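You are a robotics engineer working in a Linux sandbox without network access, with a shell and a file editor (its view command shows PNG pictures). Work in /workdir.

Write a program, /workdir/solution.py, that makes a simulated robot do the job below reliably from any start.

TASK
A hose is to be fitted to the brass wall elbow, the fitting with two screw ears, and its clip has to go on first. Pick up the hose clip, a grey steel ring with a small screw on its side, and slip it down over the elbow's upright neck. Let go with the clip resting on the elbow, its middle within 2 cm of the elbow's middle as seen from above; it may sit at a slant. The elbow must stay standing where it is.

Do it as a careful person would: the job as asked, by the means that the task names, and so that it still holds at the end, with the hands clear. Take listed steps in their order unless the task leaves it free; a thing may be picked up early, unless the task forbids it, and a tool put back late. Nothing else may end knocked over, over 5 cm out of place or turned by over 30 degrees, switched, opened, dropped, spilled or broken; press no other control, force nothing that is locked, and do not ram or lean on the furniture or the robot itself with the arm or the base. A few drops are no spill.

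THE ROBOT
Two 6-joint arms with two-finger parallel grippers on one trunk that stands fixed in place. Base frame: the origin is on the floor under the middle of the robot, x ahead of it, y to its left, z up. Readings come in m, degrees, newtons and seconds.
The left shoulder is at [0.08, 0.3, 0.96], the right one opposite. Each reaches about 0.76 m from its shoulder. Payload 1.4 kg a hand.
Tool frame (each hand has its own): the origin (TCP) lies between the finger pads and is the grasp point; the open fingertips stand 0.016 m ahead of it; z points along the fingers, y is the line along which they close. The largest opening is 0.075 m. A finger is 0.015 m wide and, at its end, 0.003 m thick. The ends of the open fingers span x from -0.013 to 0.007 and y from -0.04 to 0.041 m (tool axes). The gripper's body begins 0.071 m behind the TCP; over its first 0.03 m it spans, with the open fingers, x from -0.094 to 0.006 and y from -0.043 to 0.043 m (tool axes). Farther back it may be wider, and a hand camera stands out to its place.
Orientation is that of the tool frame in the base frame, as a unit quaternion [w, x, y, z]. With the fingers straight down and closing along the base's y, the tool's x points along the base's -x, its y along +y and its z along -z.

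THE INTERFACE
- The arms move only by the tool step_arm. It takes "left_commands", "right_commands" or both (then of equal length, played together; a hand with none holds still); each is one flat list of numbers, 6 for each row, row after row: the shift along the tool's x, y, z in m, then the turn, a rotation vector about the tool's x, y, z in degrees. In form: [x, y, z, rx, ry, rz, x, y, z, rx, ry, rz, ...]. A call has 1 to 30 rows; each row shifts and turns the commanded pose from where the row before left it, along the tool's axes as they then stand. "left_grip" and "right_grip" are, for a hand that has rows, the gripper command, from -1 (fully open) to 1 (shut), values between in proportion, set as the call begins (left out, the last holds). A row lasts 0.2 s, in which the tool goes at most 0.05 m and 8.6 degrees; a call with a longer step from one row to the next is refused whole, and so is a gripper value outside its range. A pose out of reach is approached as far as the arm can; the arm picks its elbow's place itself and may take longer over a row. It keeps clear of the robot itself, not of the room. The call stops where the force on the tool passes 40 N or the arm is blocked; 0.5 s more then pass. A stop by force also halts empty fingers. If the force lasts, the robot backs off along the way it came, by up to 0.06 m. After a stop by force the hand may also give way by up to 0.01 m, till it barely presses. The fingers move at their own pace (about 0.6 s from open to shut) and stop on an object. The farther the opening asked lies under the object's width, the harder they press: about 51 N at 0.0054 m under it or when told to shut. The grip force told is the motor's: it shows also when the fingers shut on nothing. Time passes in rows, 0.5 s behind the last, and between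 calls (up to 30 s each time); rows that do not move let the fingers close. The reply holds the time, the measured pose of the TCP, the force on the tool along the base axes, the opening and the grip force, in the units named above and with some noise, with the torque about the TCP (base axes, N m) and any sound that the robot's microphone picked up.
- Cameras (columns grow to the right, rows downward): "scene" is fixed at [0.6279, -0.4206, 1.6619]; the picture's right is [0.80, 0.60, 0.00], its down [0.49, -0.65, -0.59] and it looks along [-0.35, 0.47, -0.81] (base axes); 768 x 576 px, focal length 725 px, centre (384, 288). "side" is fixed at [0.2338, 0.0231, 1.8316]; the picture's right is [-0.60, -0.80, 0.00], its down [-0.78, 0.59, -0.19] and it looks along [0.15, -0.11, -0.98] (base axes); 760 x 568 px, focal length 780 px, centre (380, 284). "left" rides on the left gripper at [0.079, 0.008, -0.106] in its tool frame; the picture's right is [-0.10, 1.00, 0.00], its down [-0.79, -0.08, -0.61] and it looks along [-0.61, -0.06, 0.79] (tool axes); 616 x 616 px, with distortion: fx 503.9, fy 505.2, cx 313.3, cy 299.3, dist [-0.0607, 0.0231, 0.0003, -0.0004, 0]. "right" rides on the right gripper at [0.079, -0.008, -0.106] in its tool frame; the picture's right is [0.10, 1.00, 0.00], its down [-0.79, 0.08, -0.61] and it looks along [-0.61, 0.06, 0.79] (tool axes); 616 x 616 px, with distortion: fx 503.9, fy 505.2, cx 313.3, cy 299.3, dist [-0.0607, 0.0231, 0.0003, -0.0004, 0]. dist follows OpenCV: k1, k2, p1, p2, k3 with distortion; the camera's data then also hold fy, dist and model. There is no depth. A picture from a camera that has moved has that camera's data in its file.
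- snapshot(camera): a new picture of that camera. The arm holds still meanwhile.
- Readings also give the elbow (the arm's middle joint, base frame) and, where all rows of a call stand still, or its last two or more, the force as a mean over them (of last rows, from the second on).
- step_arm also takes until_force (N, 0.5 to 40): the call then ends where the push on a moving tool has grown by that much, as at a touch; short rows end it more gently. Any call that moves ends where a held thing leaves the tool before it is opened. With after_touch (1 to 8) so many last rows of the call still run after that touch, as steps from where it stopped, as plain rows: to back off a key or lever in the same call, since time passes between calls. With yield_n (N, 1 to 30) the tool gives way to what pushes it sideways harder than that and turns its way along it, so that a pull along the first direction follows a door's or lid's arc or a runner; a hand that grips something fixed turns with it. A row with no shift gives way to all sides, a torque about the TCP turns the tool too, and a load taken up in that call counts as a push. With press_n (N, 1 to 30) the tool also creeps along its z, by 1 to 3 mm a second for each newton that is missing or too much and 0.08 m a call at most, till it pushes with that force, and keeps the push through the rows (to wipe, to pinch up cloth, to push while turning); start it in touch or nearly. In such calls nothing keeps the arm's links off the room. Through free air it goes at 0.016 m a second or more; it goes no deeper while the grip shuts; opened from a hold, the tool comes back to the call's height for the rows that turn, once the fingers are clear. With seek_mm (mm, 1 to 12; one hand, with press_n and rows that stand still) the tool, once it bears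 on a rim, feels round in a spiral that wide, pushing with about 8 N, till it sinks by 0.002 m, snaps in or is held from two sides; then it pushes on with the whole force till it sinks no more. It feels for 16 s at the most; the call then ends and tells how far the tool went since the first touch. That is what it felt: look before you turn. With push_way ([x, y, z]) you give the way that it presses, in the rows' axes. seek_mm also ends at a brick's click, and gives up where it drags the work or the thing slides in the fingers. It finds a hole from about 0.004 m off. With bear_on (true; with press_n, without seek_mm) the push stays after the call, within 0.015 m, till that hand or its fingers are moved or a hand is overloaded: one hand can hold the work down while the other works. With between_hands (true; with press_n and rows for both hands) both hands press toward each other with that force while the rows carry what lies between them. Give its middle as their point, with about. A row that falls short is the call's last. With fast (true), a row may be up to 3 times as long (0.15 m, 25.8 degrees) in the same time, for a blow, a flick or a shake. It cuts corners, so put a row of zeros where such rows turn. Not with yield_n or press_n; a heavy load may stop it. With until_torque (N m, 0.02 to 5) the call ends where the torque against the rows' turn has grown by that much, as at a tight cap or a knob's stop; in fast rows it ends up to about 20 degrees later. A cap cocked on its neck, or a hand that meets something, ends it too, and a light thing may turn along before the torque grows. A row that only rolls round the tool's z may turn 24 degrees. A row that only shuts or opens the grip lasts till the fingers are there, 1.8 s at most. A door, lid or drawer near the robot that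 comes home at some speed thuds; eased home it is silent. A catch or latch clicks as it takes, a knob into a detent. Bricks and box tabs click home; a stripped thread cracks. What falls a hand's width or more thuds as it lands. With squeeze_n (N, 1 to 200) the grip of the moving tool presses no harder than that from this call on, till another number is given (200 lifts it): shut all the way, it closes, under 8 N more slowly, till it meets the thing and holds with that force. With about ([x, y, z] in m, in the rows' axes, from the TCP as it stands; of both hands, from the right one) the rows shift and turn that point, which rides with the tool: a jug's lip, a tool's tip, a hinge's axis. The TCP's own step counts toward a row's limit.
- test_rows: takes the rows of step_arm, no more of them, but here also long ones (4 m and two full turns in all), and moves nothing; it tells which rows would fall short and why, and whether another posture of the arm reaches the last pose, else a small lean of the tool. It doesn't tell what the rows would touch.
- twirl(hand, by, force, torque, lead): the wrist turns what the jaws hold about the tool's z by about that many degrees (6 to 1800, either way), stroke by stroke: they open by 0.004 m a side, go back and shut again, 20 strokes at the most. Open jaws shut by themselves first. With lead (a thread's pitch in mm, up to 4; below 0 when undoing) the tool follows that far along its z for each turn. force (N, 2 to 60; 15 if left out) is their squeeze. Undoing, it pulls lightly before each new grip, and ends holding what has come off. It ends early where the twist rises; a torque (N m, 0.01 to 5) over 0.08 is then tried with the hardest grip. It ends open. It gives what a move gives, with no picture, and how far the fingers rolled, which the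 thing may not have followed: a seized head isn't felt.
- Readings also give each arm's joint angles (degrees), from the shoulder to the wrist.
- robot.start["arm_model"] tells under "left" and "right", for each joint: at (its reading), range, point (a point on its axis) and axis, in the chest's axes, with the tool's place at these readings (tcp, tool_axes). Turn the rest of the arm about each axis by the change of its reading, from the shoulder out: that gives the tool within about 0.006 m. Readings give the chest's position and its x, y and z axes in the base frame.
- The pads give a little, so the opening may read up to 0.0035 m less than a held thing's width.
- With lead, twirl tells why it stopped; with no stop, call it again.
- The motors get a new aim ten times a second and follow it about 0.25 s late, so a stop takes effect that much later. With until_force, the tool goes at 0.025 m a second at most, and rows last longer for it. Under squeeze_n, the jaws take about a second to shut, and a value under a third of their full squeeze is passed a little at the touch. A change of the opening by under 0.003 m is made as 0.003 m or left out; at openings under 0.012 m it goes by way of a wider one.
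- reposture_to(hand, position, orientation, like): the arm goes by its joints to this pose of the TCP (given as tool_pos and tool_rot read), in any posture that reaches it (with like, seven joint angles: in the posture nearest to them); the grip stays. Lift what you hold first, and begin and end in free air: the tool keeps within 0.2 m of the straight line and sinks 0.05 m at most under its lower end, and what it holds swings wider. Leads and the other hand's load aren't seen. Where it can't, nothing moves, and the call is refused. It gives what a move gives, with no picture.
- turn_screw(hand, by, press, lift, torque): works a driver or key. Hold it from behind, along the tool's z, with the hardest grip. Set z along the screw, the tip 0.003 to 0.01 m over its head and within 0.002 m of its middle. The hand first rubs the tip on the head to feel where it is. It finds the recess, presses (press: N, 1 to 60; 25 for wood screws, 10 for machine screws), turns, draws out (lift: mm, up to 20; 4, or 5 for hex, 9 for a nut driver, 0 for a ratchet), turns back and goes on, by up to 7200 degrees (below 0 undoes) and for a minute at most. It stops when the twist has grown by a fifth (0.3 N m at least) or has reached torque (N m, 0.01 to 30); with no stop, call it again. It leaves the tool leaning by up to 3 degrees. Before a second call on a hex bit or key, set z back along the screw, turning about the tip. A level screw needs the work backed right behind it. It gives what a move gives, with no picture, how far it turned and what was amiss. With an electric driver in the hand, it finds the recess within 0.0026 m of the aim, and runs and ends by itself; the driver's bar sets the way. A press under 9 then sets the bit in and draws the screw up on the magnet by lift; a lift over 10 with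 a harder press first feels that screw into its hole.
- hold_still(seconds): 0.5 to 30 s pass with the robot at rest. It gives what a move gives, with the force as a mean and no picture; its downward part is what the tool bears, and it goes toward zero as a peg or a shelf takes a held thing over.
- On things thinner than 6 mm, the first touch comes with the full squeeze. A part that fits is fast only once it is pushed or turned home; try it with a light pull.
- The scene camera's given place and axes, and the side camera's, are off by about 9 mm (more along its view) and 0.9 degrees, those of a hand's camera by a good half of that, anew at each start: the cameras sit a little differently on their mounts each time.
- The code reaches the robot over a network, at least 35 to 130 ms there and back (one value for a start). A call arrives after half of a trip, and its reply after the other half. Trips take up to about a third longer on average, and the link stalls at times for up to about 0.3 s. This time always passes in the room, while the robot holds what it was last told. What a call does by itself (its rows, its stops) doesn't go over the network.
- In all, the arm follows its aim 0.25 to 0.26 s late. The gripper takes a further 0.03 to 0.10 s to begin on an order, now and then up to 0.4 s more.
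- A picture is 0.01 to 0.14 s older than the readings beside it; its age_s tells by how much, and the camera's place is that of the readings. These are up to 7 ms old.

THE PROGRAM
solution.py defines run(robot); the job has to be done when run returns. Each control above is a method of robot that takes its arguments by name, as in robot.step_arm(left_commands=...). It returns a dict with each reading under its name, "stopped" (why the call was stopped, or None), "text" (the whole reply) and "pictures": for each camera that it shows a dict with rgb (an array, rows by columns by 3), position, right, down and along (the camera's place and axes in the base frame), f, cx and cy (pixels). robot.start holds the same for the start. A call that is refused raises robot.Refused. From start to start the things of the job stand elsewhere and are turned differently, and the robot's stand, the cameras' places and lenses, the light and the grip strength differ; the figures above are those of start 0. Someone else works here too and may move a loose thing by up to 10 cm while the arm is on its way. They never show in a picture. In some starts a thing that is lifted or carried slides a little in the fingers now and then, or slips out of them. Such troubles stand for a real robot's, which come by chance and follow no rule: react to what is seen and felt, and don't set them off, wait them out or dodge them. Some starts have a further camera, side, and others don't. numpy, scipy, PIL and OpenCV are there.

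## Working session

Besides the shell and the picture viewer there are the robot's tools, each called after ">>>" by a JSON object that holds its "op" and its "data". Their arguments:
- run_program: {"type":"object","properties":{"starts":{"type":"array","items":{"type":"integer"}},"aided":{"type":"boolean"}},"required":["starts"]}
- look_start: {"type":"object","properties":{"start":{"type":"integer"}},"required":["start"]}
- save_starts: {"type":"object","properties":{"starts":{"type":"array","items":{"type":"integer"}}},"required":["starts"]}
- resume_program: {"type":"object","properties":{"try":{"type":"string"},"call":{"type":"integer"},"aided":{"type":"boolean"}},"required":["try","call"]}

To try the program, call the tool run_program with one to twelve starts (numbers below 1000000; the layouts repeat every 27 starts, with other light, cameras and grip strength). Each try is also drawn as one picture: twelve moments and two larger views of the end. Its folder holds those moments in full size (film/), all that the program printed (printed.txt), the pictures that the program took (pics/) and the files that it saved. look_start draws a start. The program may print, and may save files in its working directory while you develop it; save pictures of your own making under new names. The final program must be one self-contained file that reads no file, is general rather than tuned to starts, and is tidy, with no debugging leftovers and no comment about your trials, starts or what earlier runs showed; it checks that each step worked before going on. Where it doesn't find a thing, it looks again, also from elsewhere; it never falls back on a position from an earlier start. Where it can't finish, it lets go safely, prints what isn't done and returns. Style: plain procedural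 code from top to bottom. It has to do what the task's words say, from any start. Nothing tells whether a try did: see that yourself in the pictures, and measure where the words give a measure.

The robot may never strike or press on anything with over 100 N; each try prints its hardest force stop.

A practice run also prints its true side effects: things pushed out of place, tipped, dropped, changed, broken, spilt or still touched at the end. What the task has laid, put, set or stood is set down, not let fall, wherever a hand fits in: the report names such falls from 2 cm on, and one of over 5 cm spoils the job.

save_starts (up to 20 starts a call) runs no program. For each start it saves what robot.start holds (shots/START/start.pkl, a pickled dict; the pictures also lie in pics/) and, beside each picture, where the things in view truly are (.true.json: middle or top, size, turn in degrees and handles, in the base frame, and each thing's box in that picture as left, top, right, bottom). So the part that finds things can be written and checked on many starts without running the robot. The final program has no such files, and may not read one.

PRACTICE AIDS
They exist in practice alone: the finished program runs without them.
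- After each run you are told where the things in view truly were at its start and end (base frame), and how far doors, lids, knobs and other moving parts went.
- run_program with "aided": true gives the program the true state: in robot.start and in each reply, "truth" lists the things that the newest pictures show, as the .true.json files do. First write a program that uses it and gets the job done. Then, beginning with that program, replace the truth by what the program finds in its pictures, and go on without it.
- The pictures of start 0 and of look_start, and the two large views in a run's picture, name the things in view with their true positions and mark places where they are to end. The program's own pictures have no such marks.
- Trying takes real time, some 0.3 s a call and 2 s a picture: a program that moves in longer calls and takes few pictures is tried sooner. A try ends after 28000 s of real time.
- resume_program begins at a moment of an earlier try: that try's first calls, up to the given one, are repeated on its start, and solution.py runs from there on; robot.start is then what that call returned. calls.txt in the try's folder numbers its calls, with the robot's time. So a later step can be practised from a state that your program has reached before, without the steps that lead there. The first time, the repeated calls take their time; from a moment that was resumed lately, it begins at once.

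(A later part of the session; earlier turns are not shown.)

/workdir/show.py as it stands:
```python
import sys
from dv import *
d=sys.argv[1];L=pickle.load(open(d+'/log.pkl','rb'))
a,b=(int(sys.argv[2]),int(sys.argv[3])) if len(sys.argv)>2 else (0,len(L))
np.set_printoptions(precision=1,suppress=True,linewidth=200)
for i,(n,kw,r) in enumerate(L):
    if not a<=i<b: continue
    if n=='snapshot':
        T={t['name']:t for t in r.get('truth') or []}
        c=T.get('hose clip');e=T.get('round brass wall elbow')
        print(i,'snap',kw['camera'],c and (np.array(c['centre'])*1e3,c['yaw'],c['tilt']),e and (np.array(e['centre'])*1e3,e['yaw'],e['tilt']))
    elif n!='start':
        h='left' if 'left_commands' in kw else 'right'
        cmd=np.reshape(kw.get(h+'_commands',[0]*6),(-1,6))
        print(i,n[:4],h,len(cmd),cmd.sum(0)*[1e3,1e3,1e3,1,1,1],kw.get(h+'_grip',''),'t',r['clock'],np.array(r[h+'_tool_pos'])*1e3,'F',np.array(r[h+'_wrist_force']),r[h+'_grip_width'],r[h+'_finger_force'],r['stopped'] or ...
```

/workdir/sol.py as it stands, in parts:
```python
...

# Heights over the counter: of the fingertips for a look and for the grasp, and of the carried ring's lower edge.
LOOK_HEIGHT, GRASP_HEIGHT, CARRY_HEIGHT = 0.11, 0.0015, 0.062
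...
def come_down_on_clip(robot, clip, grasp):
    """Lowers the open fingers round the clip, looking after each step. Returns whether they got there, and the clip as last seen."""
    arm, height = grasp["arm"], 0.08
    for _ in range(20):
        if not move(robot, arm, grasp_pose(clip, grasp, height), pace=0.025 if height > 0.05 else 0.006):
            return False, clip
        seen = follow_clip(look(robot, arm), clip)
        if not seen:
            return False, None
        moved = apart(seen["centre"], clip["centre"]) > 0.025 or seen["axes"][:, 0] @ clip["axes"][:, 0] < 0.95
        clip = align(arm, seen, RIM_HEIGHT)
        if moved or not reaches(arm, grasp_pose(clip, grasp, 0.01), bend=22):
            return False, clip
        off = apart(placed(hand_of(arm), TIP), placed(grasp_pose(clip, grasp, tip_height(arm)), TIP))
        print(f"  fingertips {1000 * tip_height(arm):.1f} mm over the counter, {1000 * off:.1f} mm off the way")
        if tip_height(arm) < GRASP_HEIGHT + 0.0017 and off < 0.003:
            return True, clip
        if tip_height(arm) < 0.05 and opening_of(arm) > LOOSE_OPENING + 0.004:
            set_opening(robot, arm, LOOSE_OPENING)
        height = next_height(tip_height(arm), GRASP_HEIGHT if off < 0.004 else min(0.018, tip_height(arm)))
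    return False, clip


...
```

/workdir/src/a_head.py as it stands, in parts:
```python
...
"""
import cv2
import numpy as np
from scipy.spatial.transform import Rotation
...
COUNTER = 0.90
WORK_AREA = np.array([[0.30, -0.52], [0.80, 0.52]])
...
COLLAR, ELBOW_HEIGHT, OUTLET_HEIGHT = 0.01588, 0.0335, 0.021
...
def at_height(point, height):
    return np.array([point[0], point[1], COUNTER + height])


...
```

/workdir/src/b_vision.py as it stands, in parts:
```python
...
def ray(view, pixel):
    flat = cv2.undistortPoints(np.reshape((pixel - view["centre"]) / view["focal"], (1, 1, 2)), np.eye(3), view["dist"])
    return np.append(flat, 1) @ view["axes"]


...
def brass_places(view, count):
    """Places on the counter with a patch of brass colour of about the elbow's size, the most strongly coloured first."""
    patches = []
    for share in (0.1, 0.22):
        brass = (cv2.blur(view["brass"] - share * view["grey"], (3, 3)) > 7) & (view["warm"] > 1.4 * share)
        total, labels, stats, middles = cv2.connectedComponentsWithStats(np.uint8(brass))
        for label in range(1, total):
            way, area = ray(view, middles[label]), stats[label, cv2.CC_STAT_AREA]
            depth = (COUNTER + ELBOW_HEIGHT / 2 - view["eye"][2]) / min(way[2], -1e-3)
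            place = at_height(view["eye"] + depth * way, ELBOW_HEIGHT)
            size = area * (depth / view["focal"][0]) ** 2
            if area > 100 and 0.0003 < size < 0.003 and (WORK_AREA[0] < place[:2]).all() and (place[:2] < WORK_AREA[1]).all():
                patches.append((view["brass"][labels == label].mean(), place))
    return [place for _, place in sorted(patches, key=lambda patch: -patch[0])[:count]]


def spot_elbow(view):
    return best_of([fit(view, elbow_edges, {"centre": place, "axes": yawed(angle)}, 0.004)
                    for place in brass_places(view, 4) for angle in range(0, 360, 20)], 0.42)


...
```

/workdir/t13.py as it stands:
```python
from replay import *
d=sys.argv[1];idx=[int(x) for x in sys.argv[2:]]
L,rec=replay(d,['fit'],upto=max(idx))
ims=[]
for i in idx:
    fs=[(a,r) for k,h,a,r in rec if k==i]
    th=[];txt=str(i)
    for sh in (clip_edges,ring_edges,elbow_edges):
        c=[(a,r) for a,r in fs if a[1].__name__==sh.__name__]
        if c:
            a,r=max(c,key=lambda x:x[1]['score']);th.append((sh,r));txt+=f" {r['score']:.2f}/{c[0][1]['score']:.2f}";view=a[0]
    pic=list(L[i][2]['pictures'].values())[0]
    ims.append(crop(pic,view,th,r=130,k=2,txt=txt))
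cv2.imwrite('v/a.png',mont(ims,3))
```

View /workdir/v/a.png

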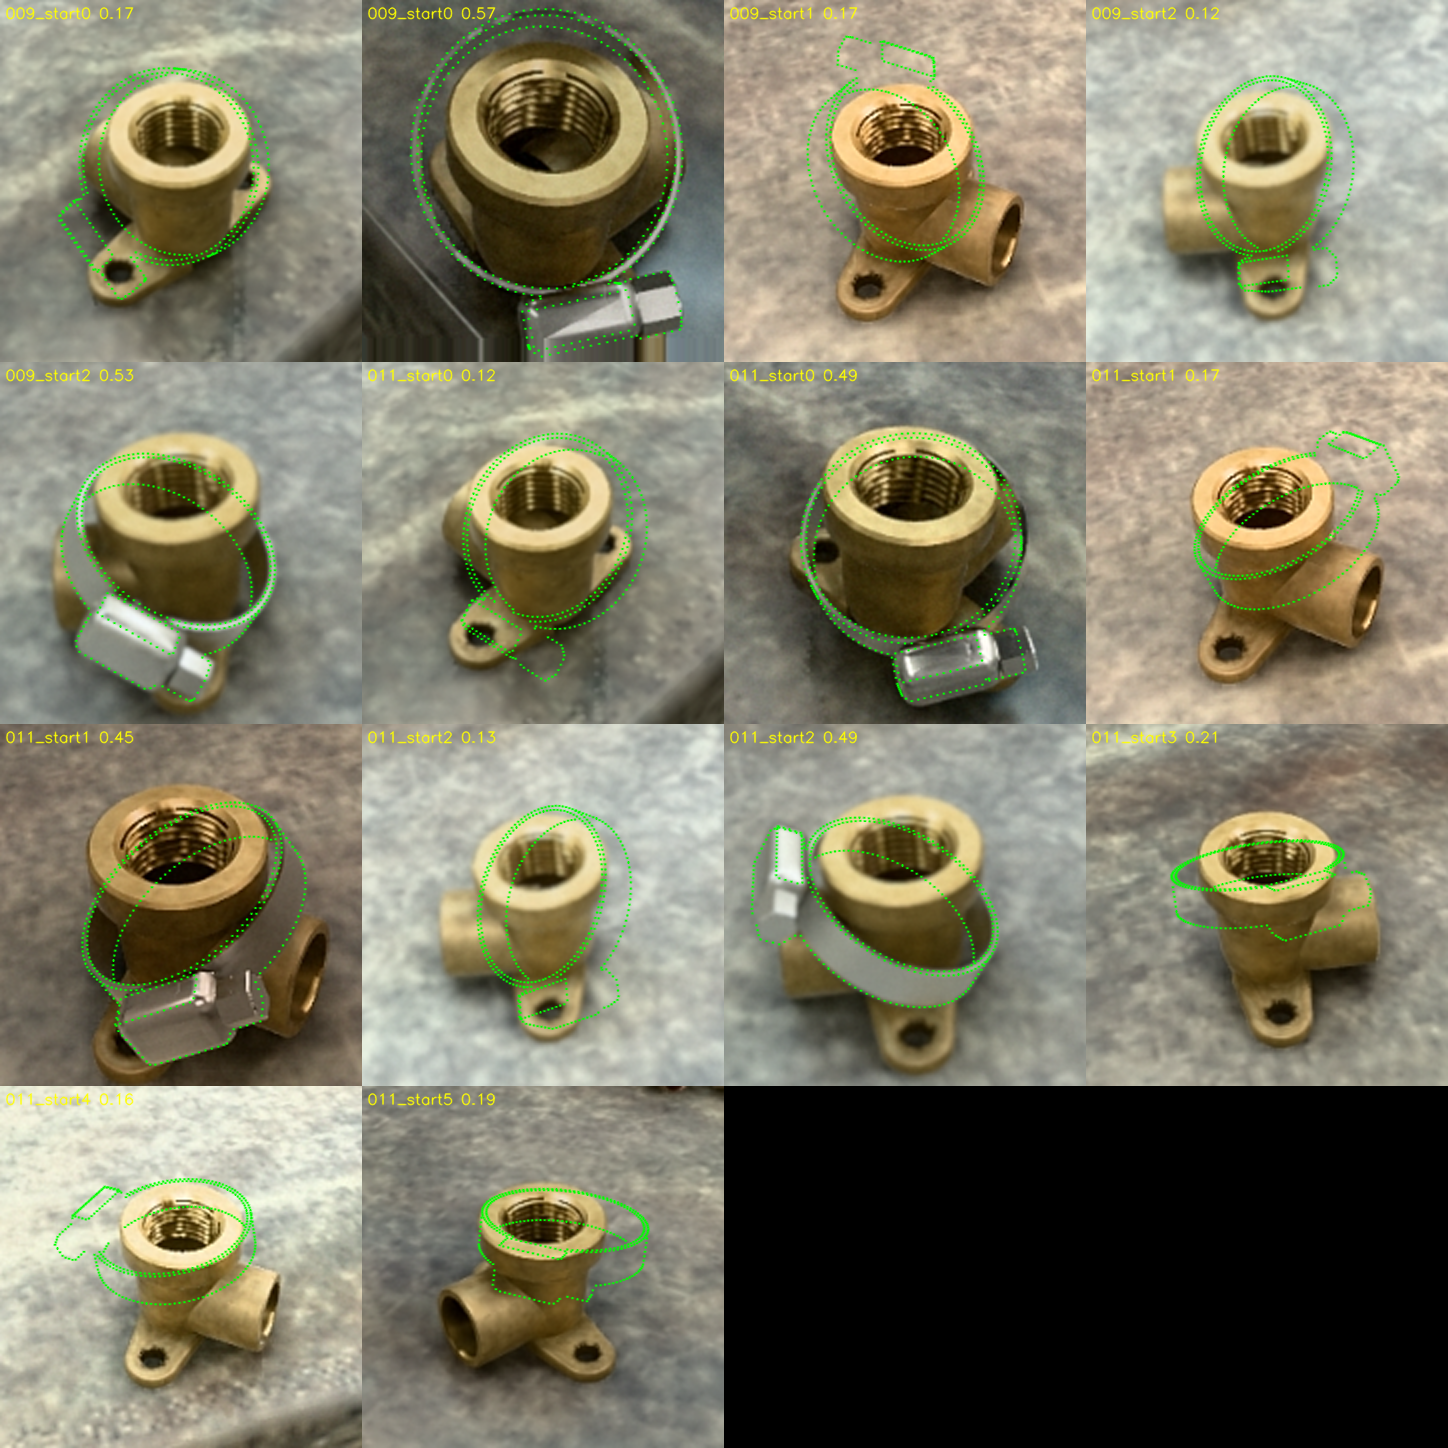

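```bash
cd /workdir && export OMP_NUM_THREADS=1 && python3 - <<'E'
p='src/b_vision.py';s=open(p).read()
a=s.index('        for label in range(1, total)');b=s.index('    return [place for _, place')
s=s[:a]+'''        for label, height in product(range(1, total), (0.5 * ELBOW_HEIGHT, 0.85 * ELBOW_HEIGHT)):
            way, area = ray(view, middles[label]), stats[label, cv2.CC_STAT_AREA]
            depth = (COUNTER + height - view["eye"][2]) / min(way[2], -1e-3)
            place = at_height(view["eye"] + depth * way, ELBOW_HEIGHT)
            size = area * (depth / view["focal"][0]) ** 2
            if area > 100 and 0.0003 < size < 0.003 and (WORK_AREA[0] < place[:2]).all() and (place[:2] < WORK_AREA[1]).all():
                patches.append((view["brass"][labels == label].mean(), place))
'''+s[b:]
s=s.replace("brass_places(view, 4)","brass_places(view, 6)")
open(p,'w').write(s)
p='src/a_head.py';s=open(p).read()
s=s.replace("import cv2\n","from itertools import product\n\nimport cv2\n")
open(p,'w').write(s)
E
./build.sh; python3 t22.py 'runs/011_start[35]' | sed 's/np.float64//g'
```

```text
runs/011_start3 7 False 0.69 ((0.21), 27) 0
runs/011_start3 97 True 0.6 ((0.71), 25) 26
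runs/011_start5 8 False 0.73 ((0.19), 16) 0
runs/011_start5 107 True 0.67 ((0.52), 26) 26
```

>>> {"op": "run_program", "data": {"starts": [4,6,7,8,9,10,11,12,13,14], "aided": true}}

```text
start 4: the program ran to its end; ended at 69 s after 64 calls; force stops 0; side effects: none; picture: runs/012_start4/film.png
truly, at the start (base frame, m): hose clip middle [0.589, -0.034, 0.906], turned 151.0 degrees; round brass wall elbow middle [0.488, 0.18, 0.917], turned -40.0 degrees; left door of the right cupboard middle [0.479, -0.201, 0.505], turned to 0.0 degrees (shut 0.0, open 108.0); right door of the left cupboard middle [0.479, 0.201, 0.505], turned to 0.0 degrees (shut 0.0, open 108.0); tee bin middle [0.785, 0.425, 0.926], turned -90.0 degrees; copper coupling middle [0.775, -0.144, 0.909], turned -90.0 degrees; copper coupling middle [0.751, -0.088, 0.909], turned -67.0 degrees; copper coupling middle [0.773, -0.12, 0.909], turned 178.0 degrees; copper coupling middle [0.739, -0.053, 0.909], turned -113.0 degrees; copper coupling middle [0.81, -0.194, 0.909], turned -93.0 degrees; copper coupling middle [0.774, -0.097, 0.909], turned -90.0 degrees; copper coupling middle [0.797, -0.147, 0.909], turned -71.0 degrees; copper coupling middle [0.757, -0.059, 0.909], turned -111.0 degrees; copper slip coupling middle [0.819, -0.167, 0.909], turned -163.0 degrees; copper coupling middle [0.775, -0.066, 0.909], turned -112.0 degrees; copper coupling middle [0.816, -0.144, 0.909], turned -73.0 degrees
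truly, at the end (base frame, m): hose clip middle [0.489, 0.187, 0.917], turned 171.0 degrees; round brass wall elbow middle [0.488, 0.18, 0.917], turned -40.0 degrees
truly, parts that move: left door of the right cupboard turns from 0 (shut) to 108 (open) degrees: 0 at the start, 0 to 0 on the way, 0 at the end; right door of the left cupboard turns from 0 (shut) to 108 (open) degrees: 0 at the start, 0 to 0 on the way, 0 at the end
[12] Reaching for the clip at [ 0.584 -0.05 ] with the left  | [63] The clip rests round the neck, 4 mm off its middle. 0.5 | [64] Done.

start 6: the program ran to its end; ended at 102 s after 91 calls; force stops 0; side effects: none; picture: runs/012_start6/film.png
truly, at the start (base frame, m): hose clip middle [0.623, -0.291, 0.906], turned 97.0 degrees; round brass wall elbow middle [0.505, -0.058, 0.917], turned -136.0 degrees; left door of the right cupboard middle [0.429, -0.251, 0.505], turned to 0.0 degrees (shut 0.0, open 108.0); right door of the left cupboard middle [0.429, 0.151, 0.505], turned to 0.0 degrees (shut 0.0, open 108.0); copper coupling middle [0.701, -0.138, 0.909], turned -67.0 degrees; copper coupling middle [0.689, -0.103, 0.909], turned -113.0 degrees; copper coupling middle [0.725, -0.194, 0.909], turned -90.0 degrees; hand brush middle [0.6, 0.35, 0.553], turned -86.0 degrees; copper coupling middle [0.723, -0.17, 0.909], turned 178.0 degrees; tee bin middle [0.735, 0.375, 0.926], turned -90.0 degrees; copper coupling middle [0.707, -0.109, 0.909], turned -111.0 degrees; copper coupling middle [0.724, -0.147, 0.909], turned -90.0 degrees
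truly, at the end (base frame, m): hose clip middle [0.51, -0.057, 0.918], turned 129.0 degrees; round brass wall elbow middle [0.505, -0.058, 0.917], turned -136.0 degrees
truly, parts that move: left door of the right cupboard turns from 0 (shut) to 108 (open) degrees: 0 at the start, 0 to 0 on the way, 0 at the end; right door of the left cupboard turns from 0 (shut) to 108 (open) degrees: 0 at the start, 0 to 0 on the way, 0 at the end; scale power key slides from 0 (shut) to 2 (open) mm: -0 at the start, -0 to -0 on the way, -0 at the end; tare key slides from 0 (shut) to 2 (open) mm: -0 at the start, -0 to -0 on the way, -0 at the end; sample key slides from 0 (shut) to 2 (open) mm: -0 at the start, -0 to -0 on the way, -0 at the end
[10] Reaching for the clip at [ 0.612 -0.293] with the right | [33] The clip is not in the fingers. | [41] Reaching for the clip at [ 0.604 -0.295] with the right | [90] The clip rests round the neck, 3 mm off its middle. 0.4 | [91] Done.

start 7: the program ran to its end; ended at 83 s after 62 calls; force stops 0; side effects: none; picture: runs/012_start7/film.png
truly, at the start (base frame, m): hose clip middle [0.543, -0.098, 0.906], turned 2.0 degrees; round brass wall elbow middle [0.481, -0.014, 0.917], turned -12.0 degrees; left door of the right cupboard middle [0.429, -0.251, 0.505], turned to 0.0 degrees (shut 0.0, open 108.0); copper coupling middle [0.701, -0.138, 0.909], turned -67.0 degrees; right door of the left cupboard middle [0.429, 0.151, 0.505], turned to 0.0 degrees (shut 0.0, open 108.0); copper coupling middle [0.689, -0.103, 0.909], turned -113.0 degrees; copper coupling middle [0.725, -0.194, 0.909], turned -90.0 degrees; hand brush middle [0.6, 0.35, 0.553], turned -86.0 degrees; copper coupling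 middle [0.723, -0.17, 0.909], turned 178.0 degrees; tee bin middle [0.735, 0.375, 0.926], turned -90.0 degrees; copper coupling middle [0.707, -0.109, 0.909], turned -111.0 degrees; copper coupling middle [0.724, -0.147, 0.909], turned -90.0 degrees
truly, at the end (base frame, m): hose clip middle [0.485, -0.013, 0.918], turned 59.0 degrees; round brass wall elbow middle [0.481, -0.013, 0.917], turned -12.0 degrees; bench rag middle [0.516, 0.708, 0.901], its own corners [[0.413, 0.842, 0.901], [0.409, 0.585, 0.901], [0.611, 0.578, 0.901], [0.616, 0.834, 0.902]], 100% lying open
truly, parts that move: left door of the right cupboard turns from 0 (shut) to 108 (open) degrees: 0 at the start, 0 to 0 on the way, 0 at the end; right door of the left cupboard turns from 0 (shut) to 108 (open) degrees: 0 at the start, 0 to 0 on the way, 0 at the end
[10] Reaching for the clip at [ 0.541 -0.089] with the right | [61] The clip rests round the neck, 3 mm off its middle. 0.4 | [62] Done.

start 8: the program ran to its end; ended at 106 s after 84 calls; force stops 0; side effects: none; picture: runs/012_start8/film.png
truly, at the start (base frame, m): hose clip middle [0.58, -0.024, 0.906], turned 97.0 degrees; round brass wall elbow middle [0.484, 0.005, 0.917], turned 105.0 degrees; left door of the right cupboard middle [0.429, -0.201, 0.505], turned to 0.0 degrees (shut 0.0, open 108.0); right door of the left cupboard middle [0.429, 0.201, 0.505], turned to 0.0 degrees (shut 0.0, open 108.0); copper coupling middle [0.725, -0.144, 0.909], turned -90.0 degrees; copper coupling middle [0.701, -0.088, 0.909], turned -67.0 degrees
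truly, at the end (base frame, m): hose clip middle [0.485, 0.002, 0.919], turned 68.0 degrees; round brass wall elbow middle [0.484, 0.005, 0.917], turned 105.0 degrees
truly, parts that move: left door of the right cupboard turns from 0 (shut) to 108 (open) degrees: 0 at the start, 0 to 0 on the way, 0 at the end; right door of the left cupboard turns from 0 (shut) to 108 (open) degrees: 0 at the start, 0 to 0 on the way, 0 at the end
[11] Reaching for the clip at [ 0.577 -0.013] with the right | [34] The clip is not in the fingers. | [39] Reaching for the clip at [ 0.501 -0.056] with the right | [83] The clip rests round the neck, 1 mm off its middle. 0.3 | [84] Done.

start 9: the program ran to its end; ended at 69 s after 69 calls; force stops 0; side effects: none; picture: runs/012_start9/film.png
truly, at the start (base frame, m): hose clip middle [0.492, 0.077, 0.906], turned 139.0 degrees; round brass wall elbow middle [0.606, 0.266, 0.917], turned 149.0 degrees; left door of the right cupboard middle [0.479, -0.201, 0.505], turned to 0.0 degrees (shut 0.0, open 108.0); right door of the left cupboard middle [0.479, 0.201, 0.505], turned to 0.0 degrees (shut 0.0, open 108.0); copper coupling middle [0.775, -0.144, 0.909], turned -90.0 degrees; tee bin middle [0.785, 0.425, 0.926], turned -90.0 degrees; copper coupling middle [0.751, -0.088, 0.909], turned -67.0 degrees; scale power key middle [0.785, -0.43, 0.947], slid to -0.0 (shut 0.0, open 0.002); copper coupling middle [0.773, -0.12, 0.909], turned 178.0 degrees; copper coupling middle [0.739, -0.053, 0.909], turned -113.0 degrees; copper coupling middle [0.81, -0.194, 0.909], turned -93.0 degrees; copper coupling middle [0.774, -0.097, 0.909], turned -90.0 degrees; copper coupling middle [0.797, -0.147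, 0.909], turned -71.0 degrees; copper coupling middle [0.757, -0.059, 0.909], turned -111.0 degrees; copper slip coupling middle [0.819, -0.167, 0.909], turned -163.0 degrees; copper coupling middle [0.775, -0.066, 0.909], turned -112.0 degrees
truly, at the end (base frame, m): hose clip middle [0.604, 0.268, 0.919], turned -175.0 degrees; round brass wall elbow middle [0.606, 0.266, 0.917], turned 149.0 degrees
truly, parts that move: left door of the right cupboard turns from 0 (shut) to 108 (open) degrees: 0 at the start, 0 to 0 on the way, 0 at the end; right door of the left cupboard turns from 0 (shut) to 108 (open) degrees: 0 at the start, 0 to 0 on the way, 0 at the end; scale power key slides from 0 (shut) to 2 (open) mm: -0 at the start, -0 to -0 on the way, -0 at the end
[11] Reaching for the clip at [0.485 0.068] with the left ha | [68] The clip rests round the neck, 2 mm off its middle. 0.7 | [69] Done.

start 10: the program ran to its end; ended at 68 s after 54 calls; force stops 0; side effects: none; picture: runs/012_start10/film.png
truly, at the start (base frame, m): hose clip middle [0.46, -0.267, 0.906], turned -53.0 degrees; round brass wall elbow middle [0.438, 0.036, 0.917], turned 96.0 degrees; left door of the right cupboard middle [0.429, -0.201, 0.505], turned to 0.0 degrees (shut 0.0, open 108.0); right door of the left cupboard middle [0.429, 0.201, 0.505], turned to 0.0 degrees (shut 0.0, open 108.0); copper coupling middle [0.725, -0.144, 0.909], turned -90.0 degrees; copper coupling middle [0.701, -0.088, 0.909], turned -67.0 degrees
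truly, at the end (base frame, m): hose clip middle [0.433, 0.032, 0.917], turned -33.0 degrees; round brass wall elbow middle [0.438, 0.037, 0.917], turned 96.0 degrees; short copper tube middle [0.516, -0.695, 0.912], turned -92.0 degrees; short copper tube middle [0.488, -0.73, 0.912], turned -88.0 degrees
truly, parts that move: left door of the right cupboard turns from 0 (shut) to 108 (open) degrees: 0 at the start, 0 to 0 on the way, 0 at the end; right door of the left cupboard turns from 0 (shut) to 108 (open) degrees: 0 at the start, 0 to 0 on the way, 0 at the end; scale power key slides from 0 (shut) to 2 (open) mm: -0 at the start, -0 to -0 on the way, -0 at the end; tare key slides from 0 (shut) to 2 (open) mm: -0 at the start, -0 to -0 on the way, -0 at the end
[11] Reaching for the clip at [ 0.467 -0.255] with the right | [53] The clip rests round the neck, 2 mm off its middle. 0.5 | [54] Done.

start 11: the program ran to its end; ended at 79 s after 66 calls; force stops 0; side effects: none; picture: runs/012_start11/film.png
truly, at the start (base frame, m): hose clip middle [0.579, -0.073, 0.906], turned -3.0 degrees; round brass wall elbow middle [0.5, 0.121, 0.917], turned -158.0 degrees; left door of the right cupboard middle [0.429, -0.201, 0.505], turned to 0.0 degrees (shut 0.0, open 108.0); right door of the left cupboard middle [0.429, 0.201, 0.505], turned to 0.0 degrees (shut 0.0, open 108.0); copper coupling middle [0.725, -0.144, 0.909], turned -90.0 degrees; copper coupling middle [0.701, -0.088, 0.909], turned -67.0 degrees; tee bin middle [0.735, 0.425, 0.926], turned -90.0 degrees
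truly, at the end (base frame, m): hose clip middle [0.503, 0.115, 0.916], turned 22.0 degrees; round brass wall elbow middle [0.5, 0.121, 0.917], turned -158.0 degrees
truly, parts that move: left door of the right cupboard turns from 0 (shut) to 108 (open) degrees: 0 at the start, 0 to 0 on the way, 0 at the end; right door of the left cupboard turns from 0 (shut) to 108 (open) degrees: 0 at the start, 0 to 0 on the way, 0 at the end
[10] Reaching for the clip at [ 0.578 -0.067] with the left  | [65] The clip rests round the neck, 3 mm off its middle. 0.3 | [66] Done.

start 12: the program ran to its end; ended at 64 s after 48 calls; force stops 0; side effects: none; picture: runs/012_start12/film.png
truly, at the start (base frame, m): hose clip middle [0.571, -0.162, 0.906], turned -41.0 degrees; round brass wall elbow middle [0.543, -0.065, 0.917], turned 107.0 degrees; left door of the right cupboard middle [0.429, -0.201, 0.505], turned to 0.0 degrees (shut 0.0, open 108.0); right door of the left cupboard middle [0.429, 0.201, 0.505], turned to 0.0 degrees (shut 0.0, open 108.0); copper coupling middle [0.725, -0.144, 0.909], turned -90.0 degrees; copper coupling middle [0.701, -0.088, 0.909], turned -67.0 degrees; tee bin middle [0.735, 0.425, 0.926], turned -90.0 degrees
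truly, at the end (base frame, m): hose clip middle [0.539, -0.07, 0.917], turned -42.0 degrees; round brass wall elbow middle [0.543, -0.065, 0.917], turned 107.0 degrees; short copper tube middle [0.516, -0.695, 0.912], turned -92.0 degrees
truly, parts that move: left door of the right cupboard turns from 0 (shut) to 108 (open) degrees: 0 at the start, 0 to 0 on the way, 0 at the end; right door of the left cupboard turns from 0 (shut) to 108 (open) degrees: 0 at the start, 0 to 0 on the way, 0 at the end
[11] Reaching for the clip at [ 0.576 -0.154] with the right | [47] The clip rests round the neck, 2 mm off its middle. 0.4 | [48] Done.

start 13: the program ran to its end; ended at 83 s after 72 calls; force stops 0; side effects: none; picture: runs/012_start13/film.png
truly, at the start (base frame, m): hose clip middle [0.524, -0.189, 0.906], turned 172.0 degrees; round brass wall elbow middle [0.501, 0.092, 0.917], turned 91.0 degrees; left door of the right cupboard middle [0.429, -0.201, 0.505], turned to 0.0 degrees (shut 0.0, open 108.0); right door of the left cupboard middle [0.429, 0.201, 0.505], turned to 0.0 degrees (shut 0.0, open 108.0); copper coupling middle [0.725, -0.144, 0.909], turned -90.0 degrees; short copper tube middle [0.516, -0.695, 0.912], turned -92.0 degrees; copper coupling middle [0.701, -0.088, 0.909], turned -67.0 degrees; tee bin middle [0.735, 0.425, 0.926], turned -90.0 degrees
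truly, at the end (base frame, m): hose clip middle [0.495, 0.095, 0.917], turned -136.0 degrees; round brass wall elbow middle [0.501, 0.092, 0.917], turned 91.0 degrees; short copper tube middle [0.516, -0.695, 0.912], turned -92.0 degrees; short copper tube middle [0.488, -0.73, 0.912], turned -88.0 degrees
truly, parts that move: left door of the right cupboard turns from 0 (shut) to 108 (open) degrees: 0 at the start, 0 to 0 on the way, 0 at the end; right door of the left cupboard turns from 0 (shut) to 108 (open) degrees: 0 at the start, 0 to 0 on the way, 0 at the end
[11] Reaching for the clip at [ 0.521 -0.194] with the right | [15] The way down to the clip was broken off. | [18] Reaching for the clip at [ 0.489 -0.156] with the right | [71] The clip rests round the neck, 1 mm off its middle. 0.4 | [72] Done.

start 14: the program ran to its end; ended at 64 s after 57 calls; force stops 0; side effects: none; picture: runs/012_start14/film.png
truly, at the start (base frame, m): hose clip middle [0.641, -0.187, 0.906], turned 176.0 degrees; round brass wall elbow middle [0.551, -0.141, 0.917], turned -152.0 degrees; left door of the right cupboard middle [0.479, -0.201, 0.505], turned to 0.0 degrees (shut 0.0, open 108.0); right door of the left cupboard middle [0.479, 0.201, 0.505], turned to 0.0 degrees (shut 0.0, open 108.0); copper coupling middle [0.775, -0.144, 0.909], turned -90.0 degrees; tee bin middle [0.785, 0.425, 0.926], turned -90.0 degrees; copper coupling middle [0.751, -0.088, 0.909], turned -67.0 degrees; scale power key middle [0.785, -0.43, 0.947], slid to -0.0 (shut 0.0, open 0.002); copper coupling middle [0.773, -0.12, 0.909], turned 178.0 degrees; copper coupling middle [0.739, -0.053, 0.909], turned -113.0 degrees; copper coupling middle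 [0.81, -0.194, 0.909], turned -93.0 degrees; copper coupling middle [0.774, -0.097, 0.909], turned -90.0 degrees; copper coupling middle [0.797, -0.147, 0.909], turned -71.0 degrees; tare key middle [0.785, -0.475, 0.947], slid to -0.0 (shut 0.0, open 0.002); copper coupling middle [0.757, -0.059, 0.909], turned -111.0 degrees; short copper tube middle [0.566, -0.695, 0.912], turned -92.0 degrees
truly, at the end (base frame, m): hose clip middle [0.552, -0.139, 0.92], turned -174.0 degrees; round brass wall elbow middle [0.551, -0.141, 0.917], turned -152.0 degrees
truly, parts that move: left door of the right cupboard turns from 0 (shut) to 108 (open) degrees: 0 at the start, 0 to 0 on the way, 0 at the end; right door of the left cupboard turns from 0 (shut) to 108 (open) degrees: 0 at the start, 0 to 0 on the way, 0 at the end; scale power key slides from 0 (shut) to 2 (open) mm: -0 at the start, -0 to -0 on the way, -0 at the end; tare key slides from 0 (shut) to 2 (open) mm: -0 at the start, -0 to -0 on the way, -0 at the end
[11] Reaching for the clip at [ 0.641 -0.195] with the right | [56] The clip rests round the neck, 2 mm off its middle. 0.6 | [57] Done.
```

```bash
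cd /workdir && export OMP_NUM_THREADS=1 && cp sol.py sol_v2_ok.py && python3 show.py runs/012_start6 24 42; python3 show.py runs/012_start8 26 40; for s in 4 7 9 11 13; do echo == $s; grep -v Reaching runs/012_start$s/trace.txt | sed 's/score \(0\...\).*/\1/; s/fingertips//; s/mm over the counter,//; s/mm off the way//; s/^\[[0-9]*\] *//; s/slant/s/; s/pushed/p/; s/gap/g/; s/off //' | tr '\n' '|'; echo; done
```

```text
24 step right 1 [ 0.6 -1.3  3.1  0.   0.   0. ]  t 30.7 [ 615.7 -292.7  924.3] F [-4.6  0.6 -0.7] 0.064 0.1 
25 snap right (array([ 623., -291.,  906.]), 97.0, 0) (array([505., -58., 917.]), -136.0, 0)
26 step right 1 [ 1.7 -0.7  2.5  0.   0.   0. ]  t 31.8 [ 616.8 -294.6  920.4] F [0.9 0.3 1.7] 0.064 0.2 
27 snap right (array([ 623., -291.,  906.]), 97.0, 0) (array([505., -58., 917.]), -136.0, 0)
28 step right 3 [0. 0. 0. 0. 0. 0.] 1.0 t 34.4 [ 616.5 -295.7  919.7] F [-7.2  0.   0.4] 0.0402 22.1 
29 hold right 1 [0. 0. 0. 0. 0. 0.]  t 35.8 [ 616.6 -295.8  919.7] F [-6.3 -0.5  0.7] 0.0402 22.0 
30 snap right (array([ 622., -294.,  907.]), 100.0, 1) (array([505., -58., 917.]), -136.0, 0)
31 step right 6 [ -0.6  -0.3 -67.7   0.    0.    0. ]  t 38.0 [ 598.9 -294.8  952.4] F [-12.2  -0.3  -4.1] 0.0164 0.0 stopped in row 5 (right hand): the held thing left the tool; the commanded pose is now the measured one
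32 step right 3 [ -0.2  -0.2 -31.1   0.    0.    0. ]  t 39.4 [ 586.5 -296.6  970.4] F [ 9.5 -0.3  1.5] 0.0 44.6 
33 step right 1 [  0.  -0. -11.   0.   0.   0.]  t 40.3 [ 581.3 -297.2  982.3] F [12.4  0.7  2.9] 0.0 44.4 
34 step right 3 [0. 0. 0. 0. 0. 0.] -0.7066666666666668 t 42.8 [ 581.2 -295.8  981.7] F [-0.9 -0.4 -1.5] 0.0644 0.0 
35 step right 3 [0. 0. 0. 0. 0. 0.] -1.0 t 44.2 [ 581.2 -295.7  981.7] F [ 0.3 -0.2  0.1] 0.0749 0.1 
36 snap side (array([ 614., -294.,  906.]), 102.0, 0) (array([505., -58., 917.]), -136.0, 0)
37 step right 8 [ -74.1 -161.7    1.     9.1  -22.1   13.4]  t 46.9 [ 620.1 -465.2 1028.4] F [0.9 0.3 0. ] 0.0749 0.1 
38 snap right (array([ 614., -294.,  906.]), 102.0, 0) (array([505., -58., 917.]), -136.0, 0)
39 snap scene (array([ 614., -294.,  906.]), 102.0, 0) (array([505., -58., 917.]), -136.0, 0)
40 step right 7 [ 66.9 134.3 -55.5  -8.5  20.4 -11.8]  t 50.1 [ 557.2 -320.  1037.1] F [-7.2 -0.3 -4.7] 0.0749 0.1 
41 snap right (array([ 614., -294.,  906.]), 102.0, 0) (array([505., -58., 917.]), -136.0, 0)
26 step right 1 [3.9 1.3 3.  0.  0.  0. ]  t 40.0 [575.9 -32.4 919.8] F [-0.9  0.7  1.1] 0.0639 0.1 
27 snap right (array([580., -24., 906.]), 97.0, 0) (array([484.,   5., 917.]), 105.0, 0)
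28 step right 1 [3.6 1.1 0.9 0.  0.  0. ]  t 41.0 [574.1 -32.6 913.9] F [3.8 2.1 2.3] 0.0639 0.1 
29 snap right (array([580., -24., 906.]), 97.0, 0) (array([484.,   5., 917.]), 105.0, 0)
30 step right 3 [0. 0. 0. 0. 0. 0.] 1.0 t 43.7 [574.3 -31.2 913.3] F [-0.7 -0.1 -0.4] 0.0391 21.7 
31 hold right 1 [0. 0. 0. 0. 0. 0.]  t 45.1 [574.3 -31.2 913.3] F [-0.2  0.   0.4] 0.0391 20.9 
32 snap right (array([581., -26., 906.]), 94.0, 0) (array([484.,   5., 917.]), 105.0, 0)
33 step right 6 [-13.5  -4.1 -67.3   0.    0.    0. ]  t 47.2 [546.4 -47.  964.1] F [ 1.2  0.9 -2.6] 0.0391 21.7 
34 step right 2 [ -2.   -0.8 -12.    0.    0.    0. ]  t 49.1 [540.1 -49.9 976.1] F [-4.9 -3.4 -5.4] 0.0182 0.0 stopped in row 2 (right hand): the held thing left the tool; the commanded pose is now the measured one
35 step right 3 [0. 0. 0. 0. 0. 0.] -0.7066666666666668 t 51.6 [541.2 -50.4 975.8] F [ 0.1 -0.5 -0.2] 0.0642 0.2 
36 step right 3 [0. 0. 0. 0. 0. 0.] -1.0 t 53.0 [541.2 -50.5 975.8] F [-0.4  0.4 -0.3] 0.075 0.1 
37 snap side (array([509., -52., 906.]), 95.0, 0) (array([484.,   5., 917.]), 105.0, 0)
38 step right 5 [ 60.8   4.6 -91.7  -3.4  13.6  -5.7]  t 55.1 [ 451.   -87.6 1016.7] F [-1.6 -1.1 -4.1] 0.075 0.1 
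39 snap right (array([509., -52., 906.]), 95.0, 0) (array([484.,   5., 917.]), 105.0, 0)
== 4
67.9  18.0 |55.7  15.9 |39.2  0.7 |23.5  0.9 |8.3  2.5 |9.6  1.2 |4.7  0.8 |5.0  2.5 |2.5  2.1 |g 34.6 10.8 1.8 s 1.3 p 0.0 0.56|g 27.2 0.7 1.5 s 1.8 p 0.0 0.54|g 16.2 -0.8 -0.7 s 1.7 p 0.0 0.51|g 8.8 0.5 -0.7 s 1.8 p 0.0 0.48|g 5.8 0.5 -0.7 s 1.6 p 0.0 0.46|g 2.0 -0.9 -0.7 s 1.9 p 0.0 0.45|g -0.2 0.7 -0.6 s 1.9 p 0.0 0.36|g -0.6 -0.3 -0.5 s 2.4 p 3.5 0.34|g -5.3 0.4 -0.4 s 3.4 p 0.0 0.45|g -11.7 -1.9 -0.3 s 3.2 p 0.0 0.45|The clip rests round the neck, 4 mm its middle. 0.5352369595685146 24.89956306850691|Done.|
== 7
81.1  3.8 |49.7  4.8 |34.9  2.5 |18.9  1.4 |9.6  0.5 |4.3  1.4 |2.0  1.7 |g 43.2 7.0 -3.3 s 0.8 p 0.0 0.62|g 25.1 2.7 1.5 s 0.5 p 0.0 0.57|g 8.5 0.5 1.8 s 0.7 p 0.0 0.60|g 6.8 -0.8 2.0 s 0.6 p 0.0 0.57|g 0.1 -1.0 1.7 s 0.1 p 0.0 0.56|g 0.3 -0.7 0.8 s 0.5 p 0.0 0.57|g -2.2 0.5 -0.9 s 0.6 p 0.0 0.57|g -8.4 1.8 -0.9 s 1.4 p 0.0 0.52|g -7.9 -0.5 -0.9 s 0.8 p 5.6 0.55|g -13.9 -1.6 -1.4 s 1.8 p 0.0 0.56|The clip rests round the neck, 3 mm its middle. 0.468086601588291 28.193254438138514|Done.|
== 9
87.7  7.2 |50.1  10.3 |37.5  4.3 |35.1  7.3 |24.6  3.1 |16.6  1.6 |8.6  1.8 |6.7  1.6 |2.5  2.1 |g 37.0 10.2 2.5 s 0.8 p 0.0 0.64|g 24.8 1.2 -1.4 s 0.9 p 0.0 0.59|g 0.1 -2.6 -1.3 s 1.1 p 0.0 0.54|g 4.3 0.0 -1.2 s 0.8 p 0.0 0.52|g 4.3 -0.1 -1.2 s 0.9 p 0.0 0.52|g 3.0 0.1 -1.2 s 0.7 p 0.0 0.55|g 2.4 0.1 -0.7 s 0.8 p 0.0 0.55|g -0.1 -0.4 -0.5 s 0.5 p 0.0 0.56|g -5.2 0.9 -0.5 s 0.8 p 0.0 0.49|g -7.9 -0.7 0.9 s 0.6 p 0.0 0.53|g -10.9 -0.8 0.8 s 1.3 p 0.0 0.53|g -10.9 -0.7 0.9 s 1.4 p 2.6 0.53|g -11.0 -0.7 0.9 s 1.7 p 5.2 0.53|The clip rests round the neck, 2 mm its middle. 0.7218335560317317 27.995746642741548|Done.|
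== 11
68.1  19.1 |57.0  14.4 |39.4  1.8 |21.6  0.3 |7.7  1.4 |8.0  0.4 |8.0  1.4 |2.2  1.0 |g 31.8 5.1 -1.0 s 1.0 p 0.0 0.58|g 19.6 1.4 -0.9 s 1.6 p 0.0 0.55|g 10.7 -1.9 -1.5 s 1.3 p 0.0 0.52|g 4.6 -1.1 -2.0 s 1.1 p 0.0 0.47|g 2.0 -0.0 -1.3 s 1.3 p 0.0 0.45|g 2.1 0.9 -0.1 s 1.3 p 0.0 0.45|g 1.8 1.5 0.3 s 2.3 p 0.0 0.41|g -1.0 0.0 0.0 s 0.9 p 0.0 0.43|g -1.9 -1.8 0.1 s 1.1 p 3.1 0.41|g -6.0 1.4 0.2 s 2.2 p 0.0 0.47|g -10.3 -0.8 0.5 s 3.3 p 0.0 0.44|g -12.4 -0.8 0.6 s 3.8 p 0.0 0.41|The clip rests round the neck, 3 mm its middle. 0.39022167036443617 23.087956085321483|Done.|
== 13
73.5  9.7 |The way down to the clip was broken off.|84.3  10.9 |55.5  4.6 |37.5  3.2 |22.0  2.4 |20.2  6.2 |9.9  2.0 |10.7  1.9 |6.2  2.0 |6.4  1.8 |3.4  0.8 |2.2  0.5 |g 45.1 5.3 -1.9 s 2.1 p 0.0 0.67|g 25.5 0.2 -2.4 s 2.0 p 0.0 0.59|g 10.7 1.0 -2.5 s 1.5 p 0.0 0.56|g 9.4 -0.7 -2.8 s 1.7 p 0.0 0.55|g 3.3 -0.3 -0.8 s 1.6 p 0.0 0.55|g -4.4 0.7 0.6 s 1.6 p 0.0 0.47|g -8.3 0.5 0.7 s 3.0 p 0.0 0.38|g -13.6 -2.2 0.7 s 3.1 p 0.0 0.41|The clip rests round the neck, 1 mm its middle. 0.42588012312503026 29.484509374047388|Done.|
```

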